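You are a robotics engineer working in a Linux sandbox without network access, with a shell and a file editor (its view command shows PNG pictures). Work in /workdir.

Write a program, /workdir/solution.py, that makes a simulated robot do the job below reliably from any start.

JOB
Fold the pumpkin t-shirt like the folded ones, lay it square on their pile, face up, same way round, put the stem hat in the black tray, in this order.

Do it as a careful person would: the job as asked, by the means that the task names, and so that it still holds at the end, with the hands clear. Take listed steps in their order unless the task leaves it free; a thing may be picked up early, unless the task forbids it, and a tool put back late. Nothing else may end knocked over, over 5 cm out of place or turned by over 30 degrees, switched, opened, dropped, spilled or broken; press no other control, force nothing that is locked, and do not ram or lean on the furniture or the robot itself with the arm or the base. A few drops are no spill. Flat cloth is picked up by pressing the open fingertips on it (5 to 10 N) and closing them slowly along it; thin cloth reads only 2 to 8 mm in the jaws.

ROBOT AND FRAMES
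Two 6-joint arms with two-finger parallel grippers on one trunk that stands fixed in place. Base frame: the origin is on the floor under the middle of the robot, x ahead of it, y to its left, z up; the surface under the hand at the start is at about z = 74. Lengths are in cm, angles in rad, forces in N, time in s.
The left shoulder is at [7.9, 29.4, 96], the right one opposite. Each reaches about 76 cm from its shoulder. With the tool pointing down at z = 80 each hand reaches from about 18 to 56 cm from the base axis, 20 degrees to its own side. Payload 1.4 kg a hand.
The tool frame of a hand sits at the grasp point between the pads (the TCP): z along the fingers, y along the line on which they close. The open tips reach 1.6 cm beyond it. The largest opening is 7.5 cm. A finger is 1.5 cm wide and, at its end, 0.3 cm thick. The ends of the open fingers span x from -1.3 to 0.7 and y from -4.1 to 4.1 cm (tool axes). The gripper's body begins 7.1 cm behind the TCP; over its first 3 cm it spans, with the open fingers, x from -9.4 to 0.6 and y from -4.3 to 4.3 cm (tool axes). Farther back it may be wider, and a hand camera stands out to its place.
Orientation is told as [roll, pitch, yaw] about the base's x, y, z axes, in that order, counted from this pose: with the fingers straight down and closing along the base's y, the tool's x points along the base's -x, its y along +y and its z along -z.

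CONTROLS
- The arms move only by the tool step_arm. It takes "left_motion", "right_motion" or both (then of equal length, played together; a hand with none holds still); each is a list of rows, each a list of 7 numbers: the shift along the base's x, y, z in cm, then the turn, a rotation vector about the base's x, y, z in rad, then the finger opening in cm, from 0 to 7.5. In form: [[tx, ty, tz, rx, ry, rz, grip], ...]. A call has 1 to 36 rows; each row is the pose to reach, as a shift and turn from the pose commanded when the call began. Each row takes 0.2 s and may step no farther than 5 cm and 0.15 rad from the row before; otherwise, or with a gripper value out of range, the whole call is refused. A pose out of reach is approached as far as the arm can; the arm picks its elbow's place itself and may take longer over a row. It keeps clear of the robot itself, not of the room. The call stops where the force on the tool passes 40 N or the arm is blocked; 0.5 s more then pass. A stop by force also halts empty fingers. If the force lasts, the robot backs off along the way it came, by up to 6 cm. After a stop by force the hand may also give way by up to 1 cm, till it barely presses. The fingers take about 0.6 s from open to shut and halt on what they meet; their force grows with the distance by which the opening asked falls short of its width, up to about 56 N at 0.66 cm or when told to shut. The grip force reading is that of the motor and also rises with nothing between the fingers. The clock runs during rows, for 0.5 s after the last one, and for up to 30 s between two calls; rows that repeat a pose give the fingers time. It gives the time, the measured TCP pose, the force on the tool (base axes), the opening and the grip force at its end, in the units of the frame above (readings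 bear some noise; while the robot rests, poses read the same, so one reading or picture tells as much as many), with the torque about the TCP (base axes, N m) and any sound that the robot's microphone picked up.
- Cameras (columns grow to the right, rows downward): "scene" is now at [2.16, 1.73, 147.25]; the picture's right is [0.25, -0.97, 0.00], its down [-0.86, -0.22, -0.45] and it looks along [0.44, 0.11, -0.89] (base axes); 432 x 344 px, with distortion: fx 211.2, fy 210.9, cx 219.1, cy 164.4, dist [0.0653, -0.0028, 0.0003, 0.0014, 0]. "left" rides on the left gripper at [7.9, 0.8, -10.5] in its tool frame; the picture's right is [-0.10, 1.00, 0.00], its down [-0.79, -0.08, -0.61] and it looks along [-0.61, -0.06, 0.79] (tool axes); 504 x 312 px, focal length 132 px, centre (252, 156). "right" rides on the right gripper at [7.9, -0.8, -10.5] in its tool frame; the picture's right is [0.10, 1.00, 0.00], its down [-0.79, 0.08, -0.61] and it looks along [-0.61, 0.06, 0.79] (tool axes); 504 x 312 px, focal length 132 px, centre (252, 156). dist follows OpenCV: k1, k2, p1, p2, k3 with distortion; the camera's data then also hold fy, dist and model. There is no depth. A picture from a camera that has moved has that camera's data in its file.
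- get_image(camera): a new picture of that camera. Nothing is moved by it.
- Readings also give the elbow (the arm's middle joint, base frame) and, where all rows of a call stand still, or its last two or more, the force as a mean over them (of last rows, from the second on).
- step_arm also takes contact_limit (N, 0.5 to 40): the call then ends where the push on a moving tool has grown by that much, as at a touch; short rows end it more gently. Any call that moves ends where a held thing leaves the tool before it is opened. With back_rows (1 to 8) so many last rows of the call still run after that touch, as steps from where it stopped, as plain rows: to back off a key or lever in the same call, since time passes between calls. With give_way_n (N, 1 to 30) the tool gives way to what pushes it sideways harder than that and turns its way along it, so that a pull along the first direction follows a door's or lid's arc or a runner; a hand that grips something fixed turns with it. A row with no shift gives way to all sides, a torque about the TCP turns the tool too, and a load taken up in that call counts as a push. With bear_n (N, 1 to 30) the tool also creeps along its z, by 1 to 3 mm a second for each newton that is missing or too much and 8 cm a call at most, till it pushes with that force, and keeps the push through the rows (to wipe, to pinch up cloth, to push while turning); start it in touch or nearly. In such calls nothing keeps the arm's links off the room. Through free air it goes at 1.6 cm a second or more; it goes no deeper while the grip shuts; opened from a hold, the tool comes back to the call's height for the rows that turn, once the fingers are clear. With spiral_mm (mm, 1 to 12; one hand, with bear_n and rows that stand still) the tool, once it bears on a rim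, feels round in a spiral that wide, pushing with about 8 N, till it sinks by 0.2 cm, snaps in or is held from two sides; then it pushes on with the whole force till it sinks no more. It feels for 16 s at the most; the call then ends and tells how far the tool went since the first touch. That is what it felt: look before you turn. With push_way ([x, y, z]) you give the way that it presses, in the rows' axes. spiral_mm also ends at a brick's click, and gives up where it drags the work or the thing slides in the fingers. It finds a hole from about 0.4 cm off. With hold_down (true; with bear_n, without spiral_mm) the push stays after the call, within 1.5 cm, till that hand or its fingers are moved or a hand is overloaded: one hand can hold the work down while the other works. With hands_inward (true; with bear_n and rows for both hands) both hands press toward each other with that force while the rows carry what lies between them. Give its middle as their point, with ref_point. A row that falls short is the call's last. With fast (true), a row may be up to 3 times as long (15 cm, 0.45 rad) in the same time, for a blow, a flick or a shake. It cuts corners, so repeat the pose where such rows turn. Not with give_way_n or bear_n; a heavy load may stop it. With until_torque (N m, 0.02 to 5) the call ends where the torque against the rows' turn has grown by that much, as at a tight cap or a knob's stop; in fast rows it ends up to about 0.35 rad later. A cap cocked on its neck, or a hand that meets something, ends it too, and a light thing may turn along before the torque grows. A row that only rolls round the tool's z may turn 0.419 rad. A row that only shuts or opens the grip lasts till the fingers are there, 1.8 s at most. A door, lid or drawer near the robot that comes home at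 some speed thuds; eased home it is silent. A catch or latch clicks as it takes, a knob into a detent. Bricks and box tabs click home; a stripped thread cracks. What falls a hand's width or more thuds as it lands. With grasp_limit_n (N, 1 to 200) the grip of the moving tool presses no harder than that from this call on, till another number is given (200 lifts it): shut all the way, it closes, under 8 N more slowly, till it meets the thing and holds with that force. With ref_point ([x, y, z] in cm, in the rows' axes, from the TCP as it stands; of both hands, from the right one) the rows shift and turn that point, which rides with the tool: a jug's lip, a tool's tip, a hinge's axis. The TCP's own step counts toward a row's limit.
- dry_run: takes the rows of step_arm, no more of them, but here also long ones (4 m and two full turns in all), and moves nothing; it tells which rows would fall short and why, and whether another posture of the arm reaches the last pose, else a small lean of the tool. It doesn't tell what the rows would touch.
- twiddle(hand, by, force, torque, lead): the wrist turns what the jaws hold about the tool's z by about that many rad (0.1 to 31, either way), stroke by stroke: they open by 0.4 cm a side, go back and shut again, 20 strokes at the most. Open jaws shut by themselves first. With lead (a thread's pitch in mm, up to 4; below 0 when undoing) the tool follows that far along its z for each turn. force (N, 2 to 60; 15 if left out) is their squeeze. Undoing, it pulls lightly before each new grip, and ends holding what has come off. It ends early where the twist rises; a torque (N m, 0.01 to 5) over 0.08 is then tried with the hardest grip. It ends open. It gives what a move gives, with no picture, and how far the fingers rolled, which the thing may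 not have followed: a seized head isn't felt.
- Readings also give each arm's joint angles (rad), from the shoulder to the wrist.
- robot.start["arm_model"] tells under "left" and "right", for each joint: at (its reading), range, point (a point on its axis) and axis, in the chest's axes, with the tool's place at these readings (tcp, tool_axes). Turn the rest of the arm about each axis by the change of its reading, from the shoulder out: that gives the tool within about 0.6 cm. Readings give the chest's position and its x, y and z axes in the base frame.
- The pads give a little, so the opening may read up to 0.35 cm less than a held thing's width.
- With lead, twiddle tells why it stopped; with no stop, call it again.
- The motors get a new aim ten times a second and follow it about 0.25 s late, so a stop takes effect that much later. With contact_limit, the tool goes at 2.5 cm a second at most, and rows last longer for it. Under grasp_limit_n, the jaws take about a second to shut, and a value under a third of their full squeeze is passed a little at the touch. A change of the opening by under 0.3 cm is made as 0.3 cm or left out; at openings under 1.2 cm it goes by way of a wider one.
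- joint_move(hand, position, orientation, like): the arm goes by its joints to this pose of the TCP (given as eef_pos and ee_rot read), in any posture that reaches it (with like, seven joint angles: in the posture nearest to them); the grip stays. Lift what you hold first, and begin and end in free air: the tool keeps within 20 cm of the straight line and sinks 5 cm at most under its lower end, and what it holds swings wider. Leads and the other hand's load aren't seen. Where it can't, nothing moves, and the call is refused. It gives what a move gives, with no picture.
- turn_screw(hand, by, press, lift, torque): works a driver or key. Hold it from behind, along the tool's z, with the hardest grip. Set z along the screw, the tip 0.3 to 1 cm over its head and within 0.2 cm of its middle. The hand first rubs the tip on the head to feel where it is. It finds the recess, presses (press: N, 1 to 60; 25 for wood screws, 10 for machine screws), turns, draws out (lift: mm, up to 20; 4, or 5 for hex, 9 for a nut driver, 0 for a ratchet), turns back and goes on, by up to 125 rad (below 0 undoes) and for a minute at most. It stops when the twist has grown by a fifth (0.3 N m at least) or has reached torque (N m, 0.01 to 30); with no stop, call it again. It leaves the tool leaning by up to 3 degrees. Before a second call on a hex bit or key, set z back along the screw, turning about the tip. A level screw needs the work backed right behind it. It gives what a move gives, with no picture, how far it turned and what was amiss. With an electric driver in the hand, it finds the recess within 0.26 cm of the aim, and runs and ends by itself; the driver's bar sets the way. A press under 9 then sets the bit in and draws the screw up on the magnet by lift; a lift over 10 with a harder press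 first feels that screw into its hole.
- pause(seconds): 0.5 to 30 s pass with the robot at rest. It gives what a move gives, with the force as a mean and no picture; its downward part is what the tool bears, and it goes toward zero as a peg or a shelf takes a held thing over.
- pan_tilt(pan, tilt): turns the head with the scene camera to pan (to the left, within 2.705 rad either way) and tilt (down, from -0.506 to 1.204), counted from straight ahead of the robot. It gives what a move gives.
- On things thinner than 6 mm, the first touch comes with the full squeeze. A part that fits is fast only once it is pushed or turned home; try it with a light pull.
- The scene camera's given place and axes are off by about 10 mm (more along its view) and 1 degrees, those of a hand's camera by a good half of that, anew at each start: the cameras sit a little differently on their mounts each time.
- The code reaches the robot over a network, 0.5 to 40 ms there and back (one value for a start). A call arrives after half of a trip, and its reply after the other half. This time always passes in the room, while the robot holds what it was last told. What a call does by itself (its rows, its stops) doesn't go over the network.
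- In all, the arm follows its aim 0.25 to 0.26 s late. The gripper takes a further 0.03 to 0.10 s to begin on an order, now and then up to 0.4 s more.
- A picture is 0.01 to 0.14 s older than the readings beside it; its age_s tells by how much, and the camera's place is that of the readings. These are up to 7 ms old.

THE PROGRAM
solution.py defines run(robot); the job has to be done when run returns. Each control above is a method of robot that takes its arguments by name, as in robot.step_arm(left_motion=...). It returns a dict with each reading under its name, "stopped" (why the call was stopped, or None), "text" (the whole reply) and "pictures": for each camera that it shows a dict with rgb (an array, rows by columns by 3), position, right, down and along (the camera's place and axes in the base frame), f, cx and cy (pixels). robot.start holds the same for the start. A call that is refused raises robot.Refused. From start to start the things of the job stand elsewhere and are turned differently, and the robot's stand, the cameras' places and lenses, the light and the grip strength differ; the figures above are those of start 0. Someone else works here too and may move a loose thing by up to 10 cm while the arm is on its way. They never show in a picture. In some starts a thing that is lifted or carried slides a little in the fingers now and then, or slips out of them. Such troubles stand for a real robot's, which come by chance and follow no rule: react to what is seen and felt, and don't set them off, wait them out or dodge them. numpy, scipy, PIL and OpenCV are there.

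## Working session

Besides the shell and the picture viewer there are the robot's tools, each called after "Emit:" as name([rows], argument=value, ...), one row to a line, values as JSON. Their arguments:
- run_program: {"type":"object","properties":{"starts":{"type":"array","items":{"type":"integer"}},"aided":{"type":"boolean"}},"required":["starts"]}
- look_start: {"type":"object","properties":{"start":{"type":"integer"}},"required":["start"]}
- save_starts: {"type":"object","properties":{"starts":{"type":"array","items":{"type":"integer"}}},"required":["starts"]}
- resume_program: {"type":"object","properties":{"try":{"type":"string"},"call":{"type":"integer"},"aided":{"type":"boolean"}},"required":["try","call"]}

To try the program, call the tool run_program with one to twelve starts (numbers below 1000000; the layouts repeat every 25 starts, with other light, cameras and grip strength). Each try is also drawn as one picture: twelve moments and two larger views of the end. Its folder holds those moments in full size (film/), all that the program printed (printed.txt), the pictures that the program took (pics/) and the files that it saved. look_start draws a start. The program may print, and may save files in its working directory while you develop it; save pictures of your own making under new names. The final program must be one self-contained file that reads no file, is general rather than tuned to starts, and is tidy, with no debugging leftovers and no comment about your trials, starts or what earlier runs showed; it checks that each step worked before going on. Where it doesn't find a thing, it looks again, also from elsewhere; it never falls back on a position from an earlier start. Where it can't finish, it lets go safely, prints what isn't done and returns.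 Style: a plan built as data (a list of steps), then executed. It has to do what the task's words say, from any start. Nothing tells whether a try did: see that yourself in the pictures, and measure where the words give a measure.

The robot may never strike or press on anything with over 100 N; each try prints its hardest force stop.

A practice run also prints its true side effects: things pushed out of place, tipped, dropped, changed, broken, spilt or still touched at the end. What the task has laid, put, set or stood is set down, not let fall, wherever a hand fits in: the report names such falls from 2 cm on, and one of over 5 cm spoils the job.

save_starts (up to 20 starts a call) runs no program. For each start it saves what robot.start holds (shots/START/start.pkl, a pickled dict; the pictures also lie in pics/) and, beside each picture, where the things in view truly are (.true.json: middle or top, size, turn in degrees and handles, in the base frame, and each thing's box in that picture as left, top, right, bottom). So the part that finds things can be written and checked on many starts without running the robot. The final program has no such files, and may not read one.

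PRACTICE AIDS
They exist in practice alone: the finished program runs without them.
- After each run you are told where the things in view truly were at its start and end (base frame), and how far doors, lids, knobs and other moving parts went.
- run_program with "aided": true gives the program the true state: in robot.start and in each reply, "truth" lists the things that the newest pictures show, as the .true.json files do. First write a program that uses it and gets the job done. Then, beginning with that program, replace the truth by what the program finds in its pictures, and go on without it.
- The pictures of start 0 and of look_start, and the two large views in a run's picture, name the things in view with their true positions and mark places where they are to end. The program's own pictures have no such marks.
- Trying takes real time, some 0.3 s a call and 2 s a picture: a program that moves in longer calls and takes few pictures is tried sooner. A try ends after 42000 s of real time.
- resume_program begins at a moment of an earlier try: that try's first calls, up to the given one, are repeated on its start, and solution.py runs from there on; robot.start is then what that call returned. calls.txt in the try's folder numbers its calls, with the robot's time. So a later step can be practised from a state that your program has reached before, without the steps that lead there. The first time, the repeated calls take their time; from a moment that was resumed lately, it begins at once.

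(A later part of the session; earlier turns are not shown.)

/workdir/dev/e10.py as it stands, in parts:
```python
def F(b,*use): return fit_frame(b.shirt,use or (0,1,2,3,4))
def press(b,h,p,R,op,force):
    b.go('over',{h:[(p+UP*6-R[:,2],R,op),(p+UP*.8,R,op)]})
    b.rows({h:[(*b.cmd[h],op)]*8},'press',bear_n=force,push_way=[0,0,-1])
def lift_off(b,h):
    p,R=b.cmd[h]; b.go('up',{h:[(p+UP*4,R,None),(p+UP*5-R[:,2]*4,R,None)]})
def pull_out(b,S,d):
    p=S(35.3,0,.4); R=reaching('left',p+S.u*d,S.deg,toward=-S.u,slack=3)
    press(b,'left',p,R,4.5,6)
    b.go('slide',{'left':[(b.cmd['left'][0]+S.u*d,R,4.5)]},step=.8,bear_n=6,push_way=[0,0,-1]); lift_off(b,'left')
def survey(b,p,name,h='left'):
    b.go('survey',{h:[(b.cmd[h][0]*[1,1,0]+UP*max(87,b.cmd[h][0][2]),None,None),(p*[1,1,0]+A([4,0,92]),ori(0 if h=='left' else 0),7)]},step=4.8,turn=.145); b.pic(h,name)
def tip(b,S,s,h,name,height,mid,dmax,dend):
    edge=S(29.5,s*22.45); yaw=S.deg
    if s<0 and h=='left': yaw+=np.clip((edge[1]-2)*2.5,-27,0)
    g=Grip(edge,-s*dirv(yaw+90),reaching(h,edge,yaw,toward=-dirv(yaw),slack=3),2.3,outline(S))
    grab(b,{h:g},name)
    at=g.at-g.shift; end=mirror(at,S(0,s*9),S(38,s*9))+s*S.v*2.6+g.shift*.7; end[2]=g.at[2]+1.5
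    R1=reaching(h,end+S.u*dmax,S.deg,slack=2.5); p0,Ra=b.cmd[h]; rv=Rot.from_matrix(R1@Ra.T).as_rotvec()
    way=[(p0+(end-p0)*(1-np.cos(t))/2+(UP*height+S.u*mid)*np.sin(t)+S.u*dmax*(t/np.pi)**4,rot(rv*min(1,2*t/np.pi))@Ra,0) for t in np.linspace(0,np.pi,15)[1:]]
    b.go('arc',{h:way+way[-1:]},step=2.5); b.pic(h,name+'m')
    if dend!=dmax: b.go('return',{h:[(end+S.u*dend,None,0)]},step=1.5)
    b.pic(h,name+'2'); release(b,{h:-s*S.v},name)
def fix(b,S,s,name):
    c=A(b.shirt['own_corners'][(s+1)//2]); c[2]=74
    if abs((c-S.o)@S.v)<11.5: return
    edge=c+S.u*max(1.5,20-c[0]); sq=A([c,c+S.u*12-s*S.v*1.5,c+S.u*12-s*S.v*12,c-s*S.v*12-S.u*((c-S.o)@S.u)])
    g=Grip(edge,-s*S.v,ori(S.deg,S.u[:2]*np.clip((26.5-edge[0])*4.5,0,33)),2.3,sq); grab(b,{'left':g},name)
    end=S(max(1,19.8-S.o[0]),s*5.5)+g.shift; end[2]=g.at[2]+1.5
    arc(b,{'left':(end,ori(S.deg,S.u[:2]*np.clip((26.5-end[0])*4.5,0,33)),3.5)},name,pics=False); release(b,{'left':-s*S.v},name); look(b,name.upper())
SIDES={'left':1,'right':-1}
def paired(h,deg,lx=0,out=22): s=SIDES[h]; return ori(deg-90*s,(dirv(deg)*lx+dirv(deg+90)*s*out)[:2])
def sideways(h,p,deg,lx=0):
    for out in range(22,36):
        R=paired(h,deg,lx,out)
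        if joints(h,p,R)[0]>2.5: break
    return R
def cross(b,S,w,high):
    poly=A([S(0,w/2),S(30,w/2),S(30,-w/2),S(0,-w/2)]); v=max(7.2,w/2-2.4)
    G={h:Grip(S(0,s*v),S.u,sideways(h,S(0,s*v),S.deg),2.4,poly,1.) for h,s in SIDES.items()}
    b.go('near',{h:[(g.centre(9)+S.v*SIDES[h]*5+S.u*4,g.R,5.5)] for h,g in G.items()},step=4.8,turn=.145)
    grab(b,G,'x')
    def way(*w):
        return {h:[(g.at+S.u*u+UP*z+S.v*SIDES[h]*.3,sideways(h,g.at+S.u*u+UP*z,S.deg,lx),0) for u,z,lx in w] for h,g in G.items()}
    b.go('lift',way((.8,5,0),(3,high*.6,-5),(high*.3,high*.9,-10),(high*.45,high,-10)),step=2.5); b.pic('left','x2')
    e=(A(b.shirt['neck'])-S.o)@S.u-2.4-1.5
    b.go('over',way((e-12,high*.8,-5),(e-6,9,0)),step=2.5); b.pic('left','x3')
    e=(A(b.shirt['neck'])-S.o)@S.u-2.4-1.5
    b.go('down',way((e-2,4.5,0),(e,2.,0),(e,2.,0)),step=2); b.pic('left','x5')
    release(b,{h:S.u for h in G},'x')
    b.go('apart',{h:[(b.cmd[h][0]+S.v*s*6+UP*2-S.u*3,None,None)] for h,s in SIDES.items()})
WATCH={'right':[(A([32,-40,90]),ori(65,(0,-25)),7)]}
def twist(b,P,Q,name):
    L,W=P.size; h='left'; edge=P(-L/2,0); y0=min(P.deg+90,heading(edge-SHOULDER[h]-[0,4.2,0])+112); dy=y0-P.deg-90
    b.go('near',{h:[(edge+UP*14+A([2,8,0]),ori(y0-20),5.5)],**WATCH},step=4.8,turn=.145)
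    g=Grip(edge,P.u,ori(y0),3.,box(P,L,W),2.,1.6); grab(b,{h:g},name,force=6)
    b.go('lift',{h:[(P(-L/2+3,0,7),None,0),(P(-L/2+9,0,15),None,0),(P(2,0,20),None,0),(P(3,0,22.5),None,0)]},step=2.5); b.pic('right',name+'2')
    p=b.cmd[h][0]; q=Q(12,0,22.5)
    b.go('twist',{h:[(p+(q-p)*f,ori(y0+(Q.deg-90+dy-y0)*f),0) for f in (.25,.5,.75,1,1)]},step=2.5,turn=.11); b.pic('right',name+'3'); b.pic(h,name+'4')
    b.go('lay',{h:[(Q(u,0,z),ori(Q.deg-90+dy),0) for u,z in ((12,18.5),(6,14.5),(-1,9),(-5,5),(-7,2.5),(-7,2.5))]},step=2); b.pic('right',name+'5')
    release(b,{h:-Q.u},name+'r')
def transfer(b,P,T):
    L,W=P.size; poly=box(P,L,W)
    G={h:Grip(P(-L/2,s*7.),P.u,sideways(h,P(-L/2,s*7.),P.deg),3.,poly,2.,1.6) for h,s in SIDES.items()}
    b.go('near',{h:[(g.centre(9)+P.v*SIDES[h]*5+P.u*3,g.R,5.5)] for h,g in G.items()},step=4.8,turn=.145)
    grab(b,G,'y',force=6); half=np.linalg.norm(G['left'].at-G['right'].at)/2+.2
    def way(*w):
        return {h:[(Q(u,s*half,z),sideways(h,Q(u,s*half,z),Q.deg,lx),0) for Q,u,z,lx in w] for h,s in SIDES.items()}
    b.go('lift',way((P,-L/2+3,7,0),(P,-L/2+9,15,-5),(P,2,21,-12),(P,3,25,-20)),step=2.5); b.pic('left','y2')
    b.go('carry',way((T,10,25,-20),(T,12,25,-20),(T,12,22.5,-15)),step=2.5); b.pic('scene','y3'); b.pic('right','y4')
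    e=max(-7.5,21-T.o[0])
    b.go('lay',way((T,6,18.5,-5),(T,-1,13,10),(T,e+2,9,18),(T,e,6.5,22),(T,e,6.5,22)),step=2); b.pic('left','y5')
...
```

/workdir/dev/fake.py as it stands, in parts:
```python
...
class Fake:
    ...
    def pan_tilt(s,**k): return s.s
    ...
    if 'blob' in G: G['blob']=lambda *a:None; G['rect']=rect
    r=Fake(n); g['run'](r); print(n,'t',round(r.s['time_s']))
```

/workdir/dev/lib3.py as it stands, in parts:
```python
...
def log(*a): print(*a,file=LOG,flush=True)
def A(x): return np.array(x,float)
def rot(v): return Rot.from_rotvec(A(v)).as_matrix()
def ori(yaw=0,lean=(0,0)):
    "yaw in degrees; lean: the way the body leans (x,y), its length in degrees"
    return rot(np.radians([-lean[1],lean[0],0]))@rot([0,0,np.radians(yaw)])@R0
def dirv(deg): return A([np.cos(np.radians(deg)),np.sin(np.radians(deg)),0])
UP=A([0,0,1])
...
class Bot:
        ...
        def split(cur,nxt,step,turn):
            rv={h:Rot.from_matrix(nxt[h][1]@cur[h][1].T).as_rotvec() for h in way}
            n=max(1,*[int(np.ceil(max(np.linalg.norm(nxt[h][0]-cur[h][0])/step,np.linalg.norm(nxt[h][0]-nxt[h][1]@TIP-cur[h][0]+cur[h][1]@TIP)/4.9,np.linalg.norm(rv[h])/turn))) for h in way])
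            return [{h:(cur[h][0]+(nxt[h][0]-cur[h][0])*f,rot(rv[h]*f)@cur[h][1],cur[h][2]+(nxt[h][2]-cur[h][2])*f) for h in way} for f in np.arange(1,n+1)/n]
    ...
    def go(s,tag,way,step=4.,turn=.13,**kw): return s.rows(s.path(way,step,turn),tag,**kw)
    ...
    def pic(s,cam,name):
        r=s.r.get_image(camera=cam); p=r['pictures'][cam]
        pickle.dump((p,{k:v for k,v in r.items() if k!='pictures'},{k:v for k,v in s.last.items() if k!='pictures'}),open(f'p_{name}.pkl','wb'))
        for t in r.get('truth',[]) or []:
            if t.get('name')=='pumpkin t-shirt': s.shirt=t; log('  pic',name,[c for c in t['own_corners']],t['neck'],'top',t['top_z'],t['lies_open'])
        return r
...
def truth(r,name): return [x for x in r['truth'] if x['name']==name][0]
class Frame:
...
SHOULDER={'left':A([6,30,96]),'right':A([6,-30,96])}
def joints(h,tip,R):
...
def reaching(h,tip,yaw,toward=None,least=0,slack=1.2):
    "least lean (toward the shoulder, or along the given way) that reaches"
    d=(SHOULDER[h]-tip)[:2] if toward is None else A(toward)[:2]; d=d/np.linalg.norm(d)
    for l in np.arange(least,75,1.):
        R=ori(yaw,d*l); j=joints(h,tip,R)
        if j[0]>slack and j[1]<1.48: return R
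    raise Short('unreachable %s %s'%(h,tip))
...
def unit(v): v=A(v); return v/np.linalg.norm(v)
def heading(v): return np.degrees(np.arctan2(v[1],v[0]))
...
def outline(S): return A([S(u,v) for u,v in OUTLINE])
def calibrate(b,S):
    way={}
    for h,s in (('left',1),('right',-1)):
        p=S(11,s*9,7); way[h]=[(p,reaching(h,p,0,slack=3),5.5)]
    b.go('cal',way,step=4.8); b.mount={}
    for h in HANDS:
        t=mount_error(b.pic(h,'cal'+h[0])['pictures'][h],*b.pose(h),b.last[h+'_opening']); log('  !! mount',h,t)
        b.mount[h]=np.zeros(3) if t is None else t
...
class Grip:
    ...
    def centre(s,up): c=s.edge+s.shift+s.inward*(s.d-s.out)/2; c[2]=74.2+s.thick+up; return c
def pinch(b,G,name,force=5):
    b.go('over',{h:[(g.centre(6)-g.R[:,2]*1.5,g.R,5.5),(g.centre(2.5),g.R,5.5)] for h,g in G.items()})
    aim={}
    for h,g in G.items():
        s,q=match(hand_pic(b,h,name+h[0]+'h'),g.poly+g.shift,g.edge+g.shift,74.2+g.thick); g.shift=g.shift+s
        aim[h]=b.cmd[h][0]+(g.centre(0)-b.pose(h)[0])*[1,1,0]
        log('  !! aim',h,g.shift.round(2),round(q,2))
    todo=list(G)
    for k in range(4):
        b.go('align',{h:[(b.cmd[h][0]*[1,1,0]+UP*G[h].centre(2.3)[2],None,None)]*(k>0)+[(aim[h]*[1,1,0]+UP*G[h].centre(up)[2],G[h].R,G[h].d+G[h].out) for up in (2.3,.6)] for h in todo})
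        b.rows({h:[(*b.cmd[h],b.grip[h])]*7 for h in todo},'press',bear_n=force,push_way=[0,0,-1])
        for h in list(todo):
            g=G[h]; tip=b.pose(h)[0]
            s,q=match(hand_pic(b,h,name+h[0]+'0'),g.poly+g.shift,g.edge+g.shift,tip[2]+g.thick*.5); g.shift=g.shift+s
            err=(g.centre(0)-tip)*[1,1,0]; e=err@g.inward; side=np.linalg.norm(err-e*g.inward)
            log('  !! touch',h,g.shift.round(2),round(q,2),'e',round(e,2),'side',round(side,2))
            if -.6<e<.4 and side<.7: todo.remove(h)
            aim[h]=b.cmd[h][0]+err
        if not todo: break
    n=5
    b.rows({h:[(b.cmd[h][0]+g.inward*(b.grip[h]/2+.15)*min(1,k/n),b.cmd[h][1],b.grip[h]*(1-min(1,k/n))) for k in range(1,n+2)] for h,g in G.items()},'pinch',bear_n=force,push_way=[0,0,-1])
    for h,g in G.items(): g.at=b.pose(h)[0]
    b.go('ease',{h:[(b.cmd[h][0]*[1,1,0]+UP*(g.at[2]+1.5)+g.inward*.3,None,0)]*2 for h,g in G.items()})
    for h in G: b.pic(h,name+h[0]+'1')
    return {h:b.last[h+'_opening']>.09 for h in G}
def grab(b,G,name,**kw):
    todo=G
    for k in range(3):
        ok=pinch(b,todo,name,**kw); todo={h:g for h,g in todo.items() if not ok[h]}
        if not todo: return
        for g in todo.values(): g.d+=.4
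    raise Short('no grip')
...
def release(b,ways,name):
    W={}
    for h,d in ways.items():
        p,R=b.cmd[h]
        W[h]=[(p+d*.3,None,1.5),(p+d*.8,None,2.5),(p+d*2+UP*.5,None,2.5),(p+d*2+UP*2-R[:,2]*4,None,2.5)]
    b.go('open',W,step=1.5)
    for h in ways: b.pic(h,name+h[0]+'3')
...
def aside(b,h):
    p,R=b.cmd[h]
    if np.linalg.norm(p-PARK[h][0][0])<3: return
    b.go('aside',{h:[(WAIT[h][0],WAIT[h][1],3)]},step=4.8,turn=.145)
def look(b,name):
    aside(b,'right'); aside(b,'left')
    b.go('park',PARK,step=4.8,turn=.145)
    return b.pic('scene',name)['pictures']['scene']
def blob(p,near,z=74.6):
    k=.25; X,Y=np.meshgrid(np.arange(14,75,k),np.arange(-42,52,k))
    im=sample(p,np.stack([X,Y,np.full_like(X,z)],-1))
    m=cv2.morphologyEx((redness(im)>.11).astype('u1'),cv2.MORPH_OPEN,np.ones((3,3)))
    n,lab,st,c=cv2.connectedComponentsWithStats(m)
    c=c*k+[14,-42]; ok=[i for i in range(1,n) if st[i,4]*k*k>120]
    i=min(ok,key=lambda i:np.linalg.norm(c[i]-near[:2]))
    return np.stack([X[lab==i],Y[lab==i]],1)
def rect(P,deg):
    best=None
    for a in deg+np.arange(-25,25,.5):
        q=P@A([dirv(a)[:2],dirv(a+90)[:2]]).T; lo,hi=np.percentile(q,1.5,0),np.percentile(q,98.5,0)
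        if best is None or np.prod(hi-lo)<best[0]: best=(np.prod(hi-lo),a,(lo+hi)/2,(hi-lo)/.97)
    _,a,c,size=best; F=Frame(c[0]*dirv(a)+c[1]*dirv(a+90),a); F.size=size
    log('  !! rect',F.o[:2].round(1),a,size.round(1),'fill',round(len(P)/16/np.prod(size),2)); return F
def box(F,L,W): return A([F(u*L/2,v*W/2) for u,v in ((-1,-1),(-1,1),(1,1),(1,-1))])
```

View /workdir/v/o.png

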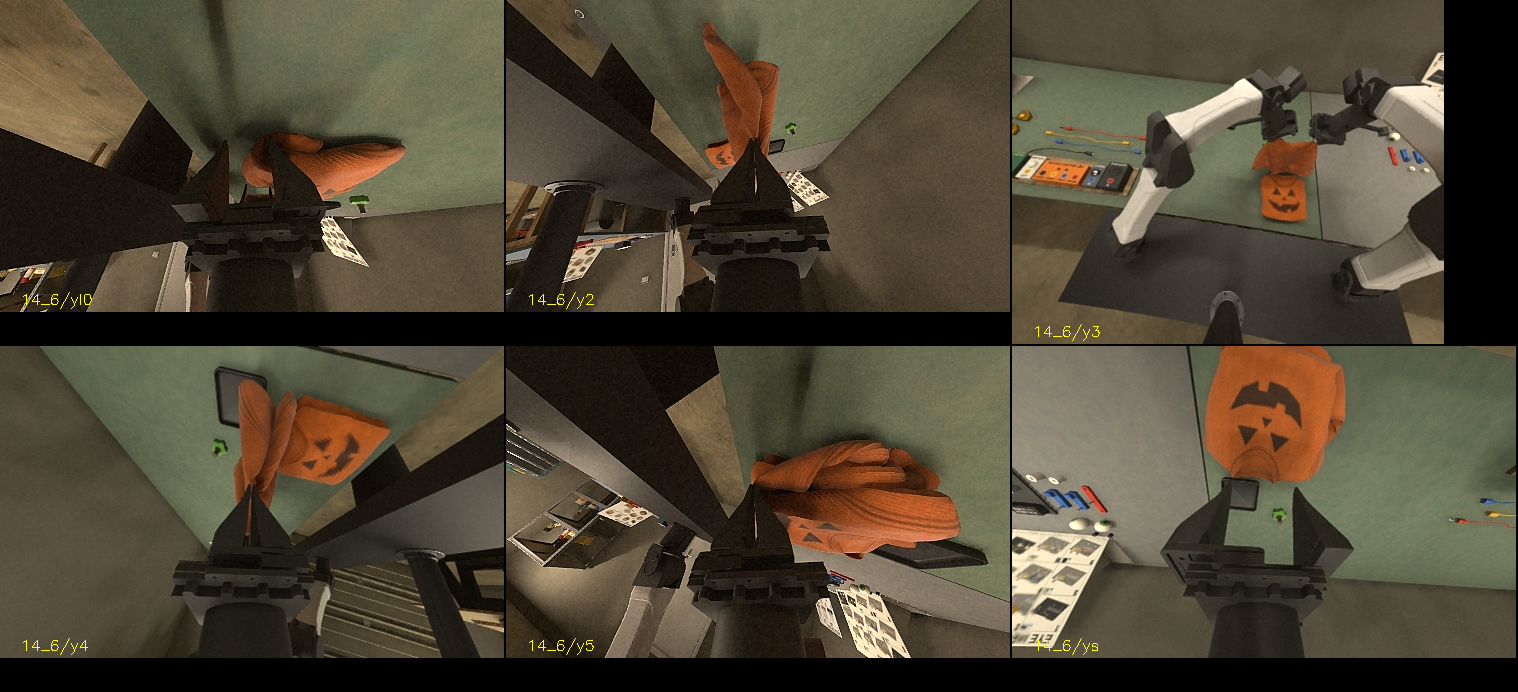

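```bash
cd /workdir/dev
python3 - <<'E'
s=open('lib3.py').read()
s=s.replace("""    todo=list(G)
    for k in range(4):
""","""    todo=list(G)
    for k in range(3):
        if len(G)==2:
            d=(aim['left']-aim['right'])*[1,1,0]; lack=12.8-np.linalg.norm(d)
            if lack>0:
                for h in todo: aim[h]=aim[h]+unit(d)*lack/len(todo)*(1 if h=='left' else -1)
""")
open('lib3.py','w').write(s)
e=open('e10.py').read()
a=e.index('def tip('); b=e.index('def fix(')
e=e[:a]+'''def tip(b,S,s,h,name,height,us,D=23.3):
    edge=S(29.6,s*22.5); yaw=S.deg
    if s<0 and h=='left': yaw+=np.clip(edge[1]*2.5,-27,0)
    g=Grip(edge,-s*dirv(yaw+90),reaching(h,edge,yaw,toward=-dirv(yaw),slack=3),2.3,outline(S))
    grab(b,{h:g},name)
    end=g.at-s*S.v*D+UP*2.8
    R1=reaching(h,end+S.u*max(us),S.deg,slack=2.5); p0,Ra=b.cmd[h]; rv=Rot.from_matrix(R1@Ra.T).as_rotvec()
    way=[(p0+(end-p0)*(1-np.cos(t))/2+UP*height*np.sin(t)+S.u*np.interp(t/np.pi,(0,.3,.55,.8,1),(0,*us)),rot(rv*min(1,2*t/np.pi))@Ra,0) for t in np.linspace(0,np.pi,15)[1:]]
    b.go('arc',{h:way+way[-1:]},step=2.6)
    b.pic(h,name+'2'); release(b,{h:-s*S.v},name)
'''+e[b:e.index('def paired')]+'''def paired(h,deg,lx=0,out=22): s=SIDES[h]; return ori(deg-90*s,(dirv(deg)*lx+dirv(deg+90)*s*out)[:2])
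def sideways(h,p,deg,lx=0):
    for out in range(25,36):
        R=paired(h,deg,lx,out)
        if joints(h,p,R)[0]>2.5: break
    return R
def cross(b,S,w,high):
    poly=A([S(0,w/2),S(30,w/2),S(30,-w/2),S(0,-w/2)]); v=w/2-2.3
    G={h:Grip(S(0,s*v),S.u,sideways(h,S(0,s*v),S.deg),2.4,poly,1.) for h,s in SIDES.items()}
    b.go('near',{h:[(g.centre(9)+S.v*SIDES[h]*5+S.u*4,g.R,5.5)] for h,g in G.items()},step=4.8,turn=.145)
    grab(b,G,'x'); mid=(G['left'].at+G['right'].at)/2; half=np.linalg.norm(G['left'].at-G['right'].at)/2+.2
    def way(*w):
        return {h:[(mid+S.u*u+UP*z+S.v*s*half,sideways(h,mid+S.u*u+UP*z+S.v*s*half,S.deg,lx),0) for u,z,lx in w] for h,s in SIDES.items()}
    b.go('lift',way((.5,6,0),(1,high*.6,-5),(2,high,-10)),step=2.5); b.pic('left','x2')
    e=(A(b.shirt['neck'])-S.o)@S.u-2.4-1.2
    b.go('over',way((e-12,min(high,14),-5),(e-5,8,0)),step=2.5); b.pic('left','x3')
    e=(A(b.shirt['neck'])-S.o)@S.u-2.4-1.2
    b.go('down',way((e-1.5,4,0),(e,2.,0),(e,2.,0)),step=2); b.pic('left','x5')
    release(b,{h:S.u for h in G},'x')
    b.go('apart',{h:[(b.cmd[h][0]+S.v*s*6+UP*2-S.u*3,None,None)] for h,s in SIDES.items()})
def turn(b,P,by,goal,force,name,op=7.4):
    h='left'; c=P(0,0,2.5); y0=heading(c-SHOULDER[h])+np.clip(-by/2,-100,100)
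    press(b,h,c,ori(y0),op,force); b.pic(h,name+'0'); c=b.cmd[h][0]; d=(goal-P.o)*[1,1,0]
    b.go('turn',{h:[(c+d*k/4,ori(y0+by*k/4),op) for k in (1,2,3,4,4)]},step=1,bear_n=force,push_way=[0,0,-1])
    b.pic(h,name+'1'); lift_off(b,h); b.go('back',{h:[(b.cmd[h][0]+UP*3,ori(y0+by/2),None)]},turn=.145)
def packet(b,name):
    p=look(b,name); sh=b.shirt; n=A(sh['neck'])-sh['centre']; P=rect(blob(p,A(sh['centre']),75.3),heading(n)); P.o=A([*sh['centre'][:2],74]); P.size+=.6; return P
def transfer(b,P,T):
    L,W=P.size; Q=Frame(P.o,P.deg+180); Q.deg=(Q.deg+180)%360-180; poly=box(Q,L,W); v=W/2-2.3
    G={h:Grip(Q(-L/2,s*v),Q.u,sideways(h,Q(-L/2,s*v),Q.deg),3.3,poly,1.5,1.6) for h,s in SIDES.items()}
    b.go('near',{h:[(g.centre(9)+Q.v*SIDES[h]*5+Q.u*3,g.R,5.5)] for h,g in G.items()},step=4.8,turn=.145)
    grab(b,G,'y',force=6); half=np.linalg.norm(G['left'].at-G['right'].at)/2+.2
    def way(*w):
        return {h:[(Q(u,s*half,z),sideways(h,Q(u,s*half,z),Q.deg,lx),0) for Q,u,z,lx in w] for h,s in SIDES.items()}
    b.go('lift',way((Q,-L/2+3,7,0),(Q,-L/2+7,15,0),(Q,0,21,-5),(Q,0,24.5,-10)),step=2.5); b.pic('left','y2')
    b.go('carry',way((T,-6,24.5,-5),(T,-9,24.5,0),(T,-9,22,0)),step=2.5); b.pic('scene','y3'); b.pic('right','y4')
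    b.go('lay',way((T,-6,20,0),(T,-1,16,0),(T,4,11,5),(T,6.5,7,8),(T,7,6,8),(T,7,6,8)),step=2); b.pic('left','y5')
    release(b,{h:T.u for h in G},'y')
    b.go('apart',{h:[(b.cmd[h][0]+T.v*s*6+UP*2-T.u*3,None,None)] for h,s in SIDES.items()})
U=[(-3,-3,0,1),(-3,-2,1.5,1.5),(-3,-1,2.5,1),(-4,-4,1.5,1.5),(-4,-2,3,1),(-2,0,1,1),(-5,-5,3,1.5),(-3,-3,-1,0),(-2,-2,2,2),(-5,-1,1,1),(-3,1,3,0),(-1.5,-1.5,0,0)]
STARTS=[0,25,1,26,5,30,6,31,7,32,9,34]
def main(b,robot):
    import os
    k=STARTS.index(int(os.environ.get('START') or os.getcwd().split('start')[-1]))
    robot.pan_tilt(pan=0.15,tilt=1.05)
    b.shirt=truth(robot.start,'pumpkin t-shirt'); S=F(b)
    t=truth(robot.start,'folded pumpkin t-shirt'); T=Frame(t['centre'],t['yaw']+90)
    calibrate(b,S); aside(b,'right')
    tip(b,S,1,'left','a',8.8,U[k])
    S=F(b,0,3,4); tip(b,S,-1,'left','b',(7,8.8)[k%2],U[(k+5)%12]); p=look(b,'B')
    S=Frame(A(b.shirt['neck'])-38.5*S.u,S.deg)
    fix(b,S,1,'c'); fix(b,S,-1,'d')
    if S.o[0]<22: pull_out(b,S,23.5-S.o[0]); p=look(b,'P')
    Q=rect(blob(p,S(20,0)),S.deg); S=Frame(A(b.shirt['neck'])-38.5*Q.u,Q.deg)
    cross(b,S,Q.size[1]+.8,(21,18)[k%2]); aside(b,'right'); survey(b,A(b.shirt['centre']),'xs'); P=packet(b,'X')
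    goal=A([37,T.o[1]+25,74]); force=(5,8,12)[k%3]
    turn(b,P,-195-P.deg,goal,force,'t'); P=packet(b,'T'); rest=(180-P.deg+180)%360-180
    if abs(rest)>8: turn(b,P,rest*1.15,goal,force,'u'); P=packet(b,'U')
    transfer(b,P,T)
    aside(b,'left'); survey(b,T.o+A([2,0,0]),'ys','right'); look(b,'Y')
def run(robot):
    b=Bot(robot)
    try: main(b,robot)
    except Short as e: log('short',e)
    robot.pan_tilt(pan=2.6,tilt=-.4)
'''
open('e11.py','w').write(e)
E
sed -i "s/    r=Fake(n); g/    os.environ['START']=n; r=Fake(int(n)%25); g/" fake.py
cat lib3.py e11.py > ../solution.py; python3 fake.py 0 26 5 31 7 34
```

```text
0 t 193
26 t 214
5 t 198
31 t 177
7 t 197
34 t 215
```

```bash
cd /workdir; ls; wc -l solution.py dev/*.py
```

```text
dev
pics
runs
shots
solution.py
start0
v
   357 solution.py
    30 dev/cal.py
    27 dev/e1.py
   108 dev/e10.py
    95 dev/e11.py
    32 dev/e2.py
    25 dev/e3.py
    36 dev/e4.py
    18 dev/e5.py
    81 dev/e6.py
    25 dev/e7.py
    56 dev/e8.py
   109 dev/e9.py
    32 dev/fake.py
    17 dev/grid.py
    40 dev/kin.py
    84 dev/lib0.py
   214 dev/lib1.py
   246 dev/lib2.py
   262 dev/lib3.py
    19 dev/mv.py
     8 dev/pr.py
    11 dev/t.py
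    42 dev/view.py
  1974 total
```

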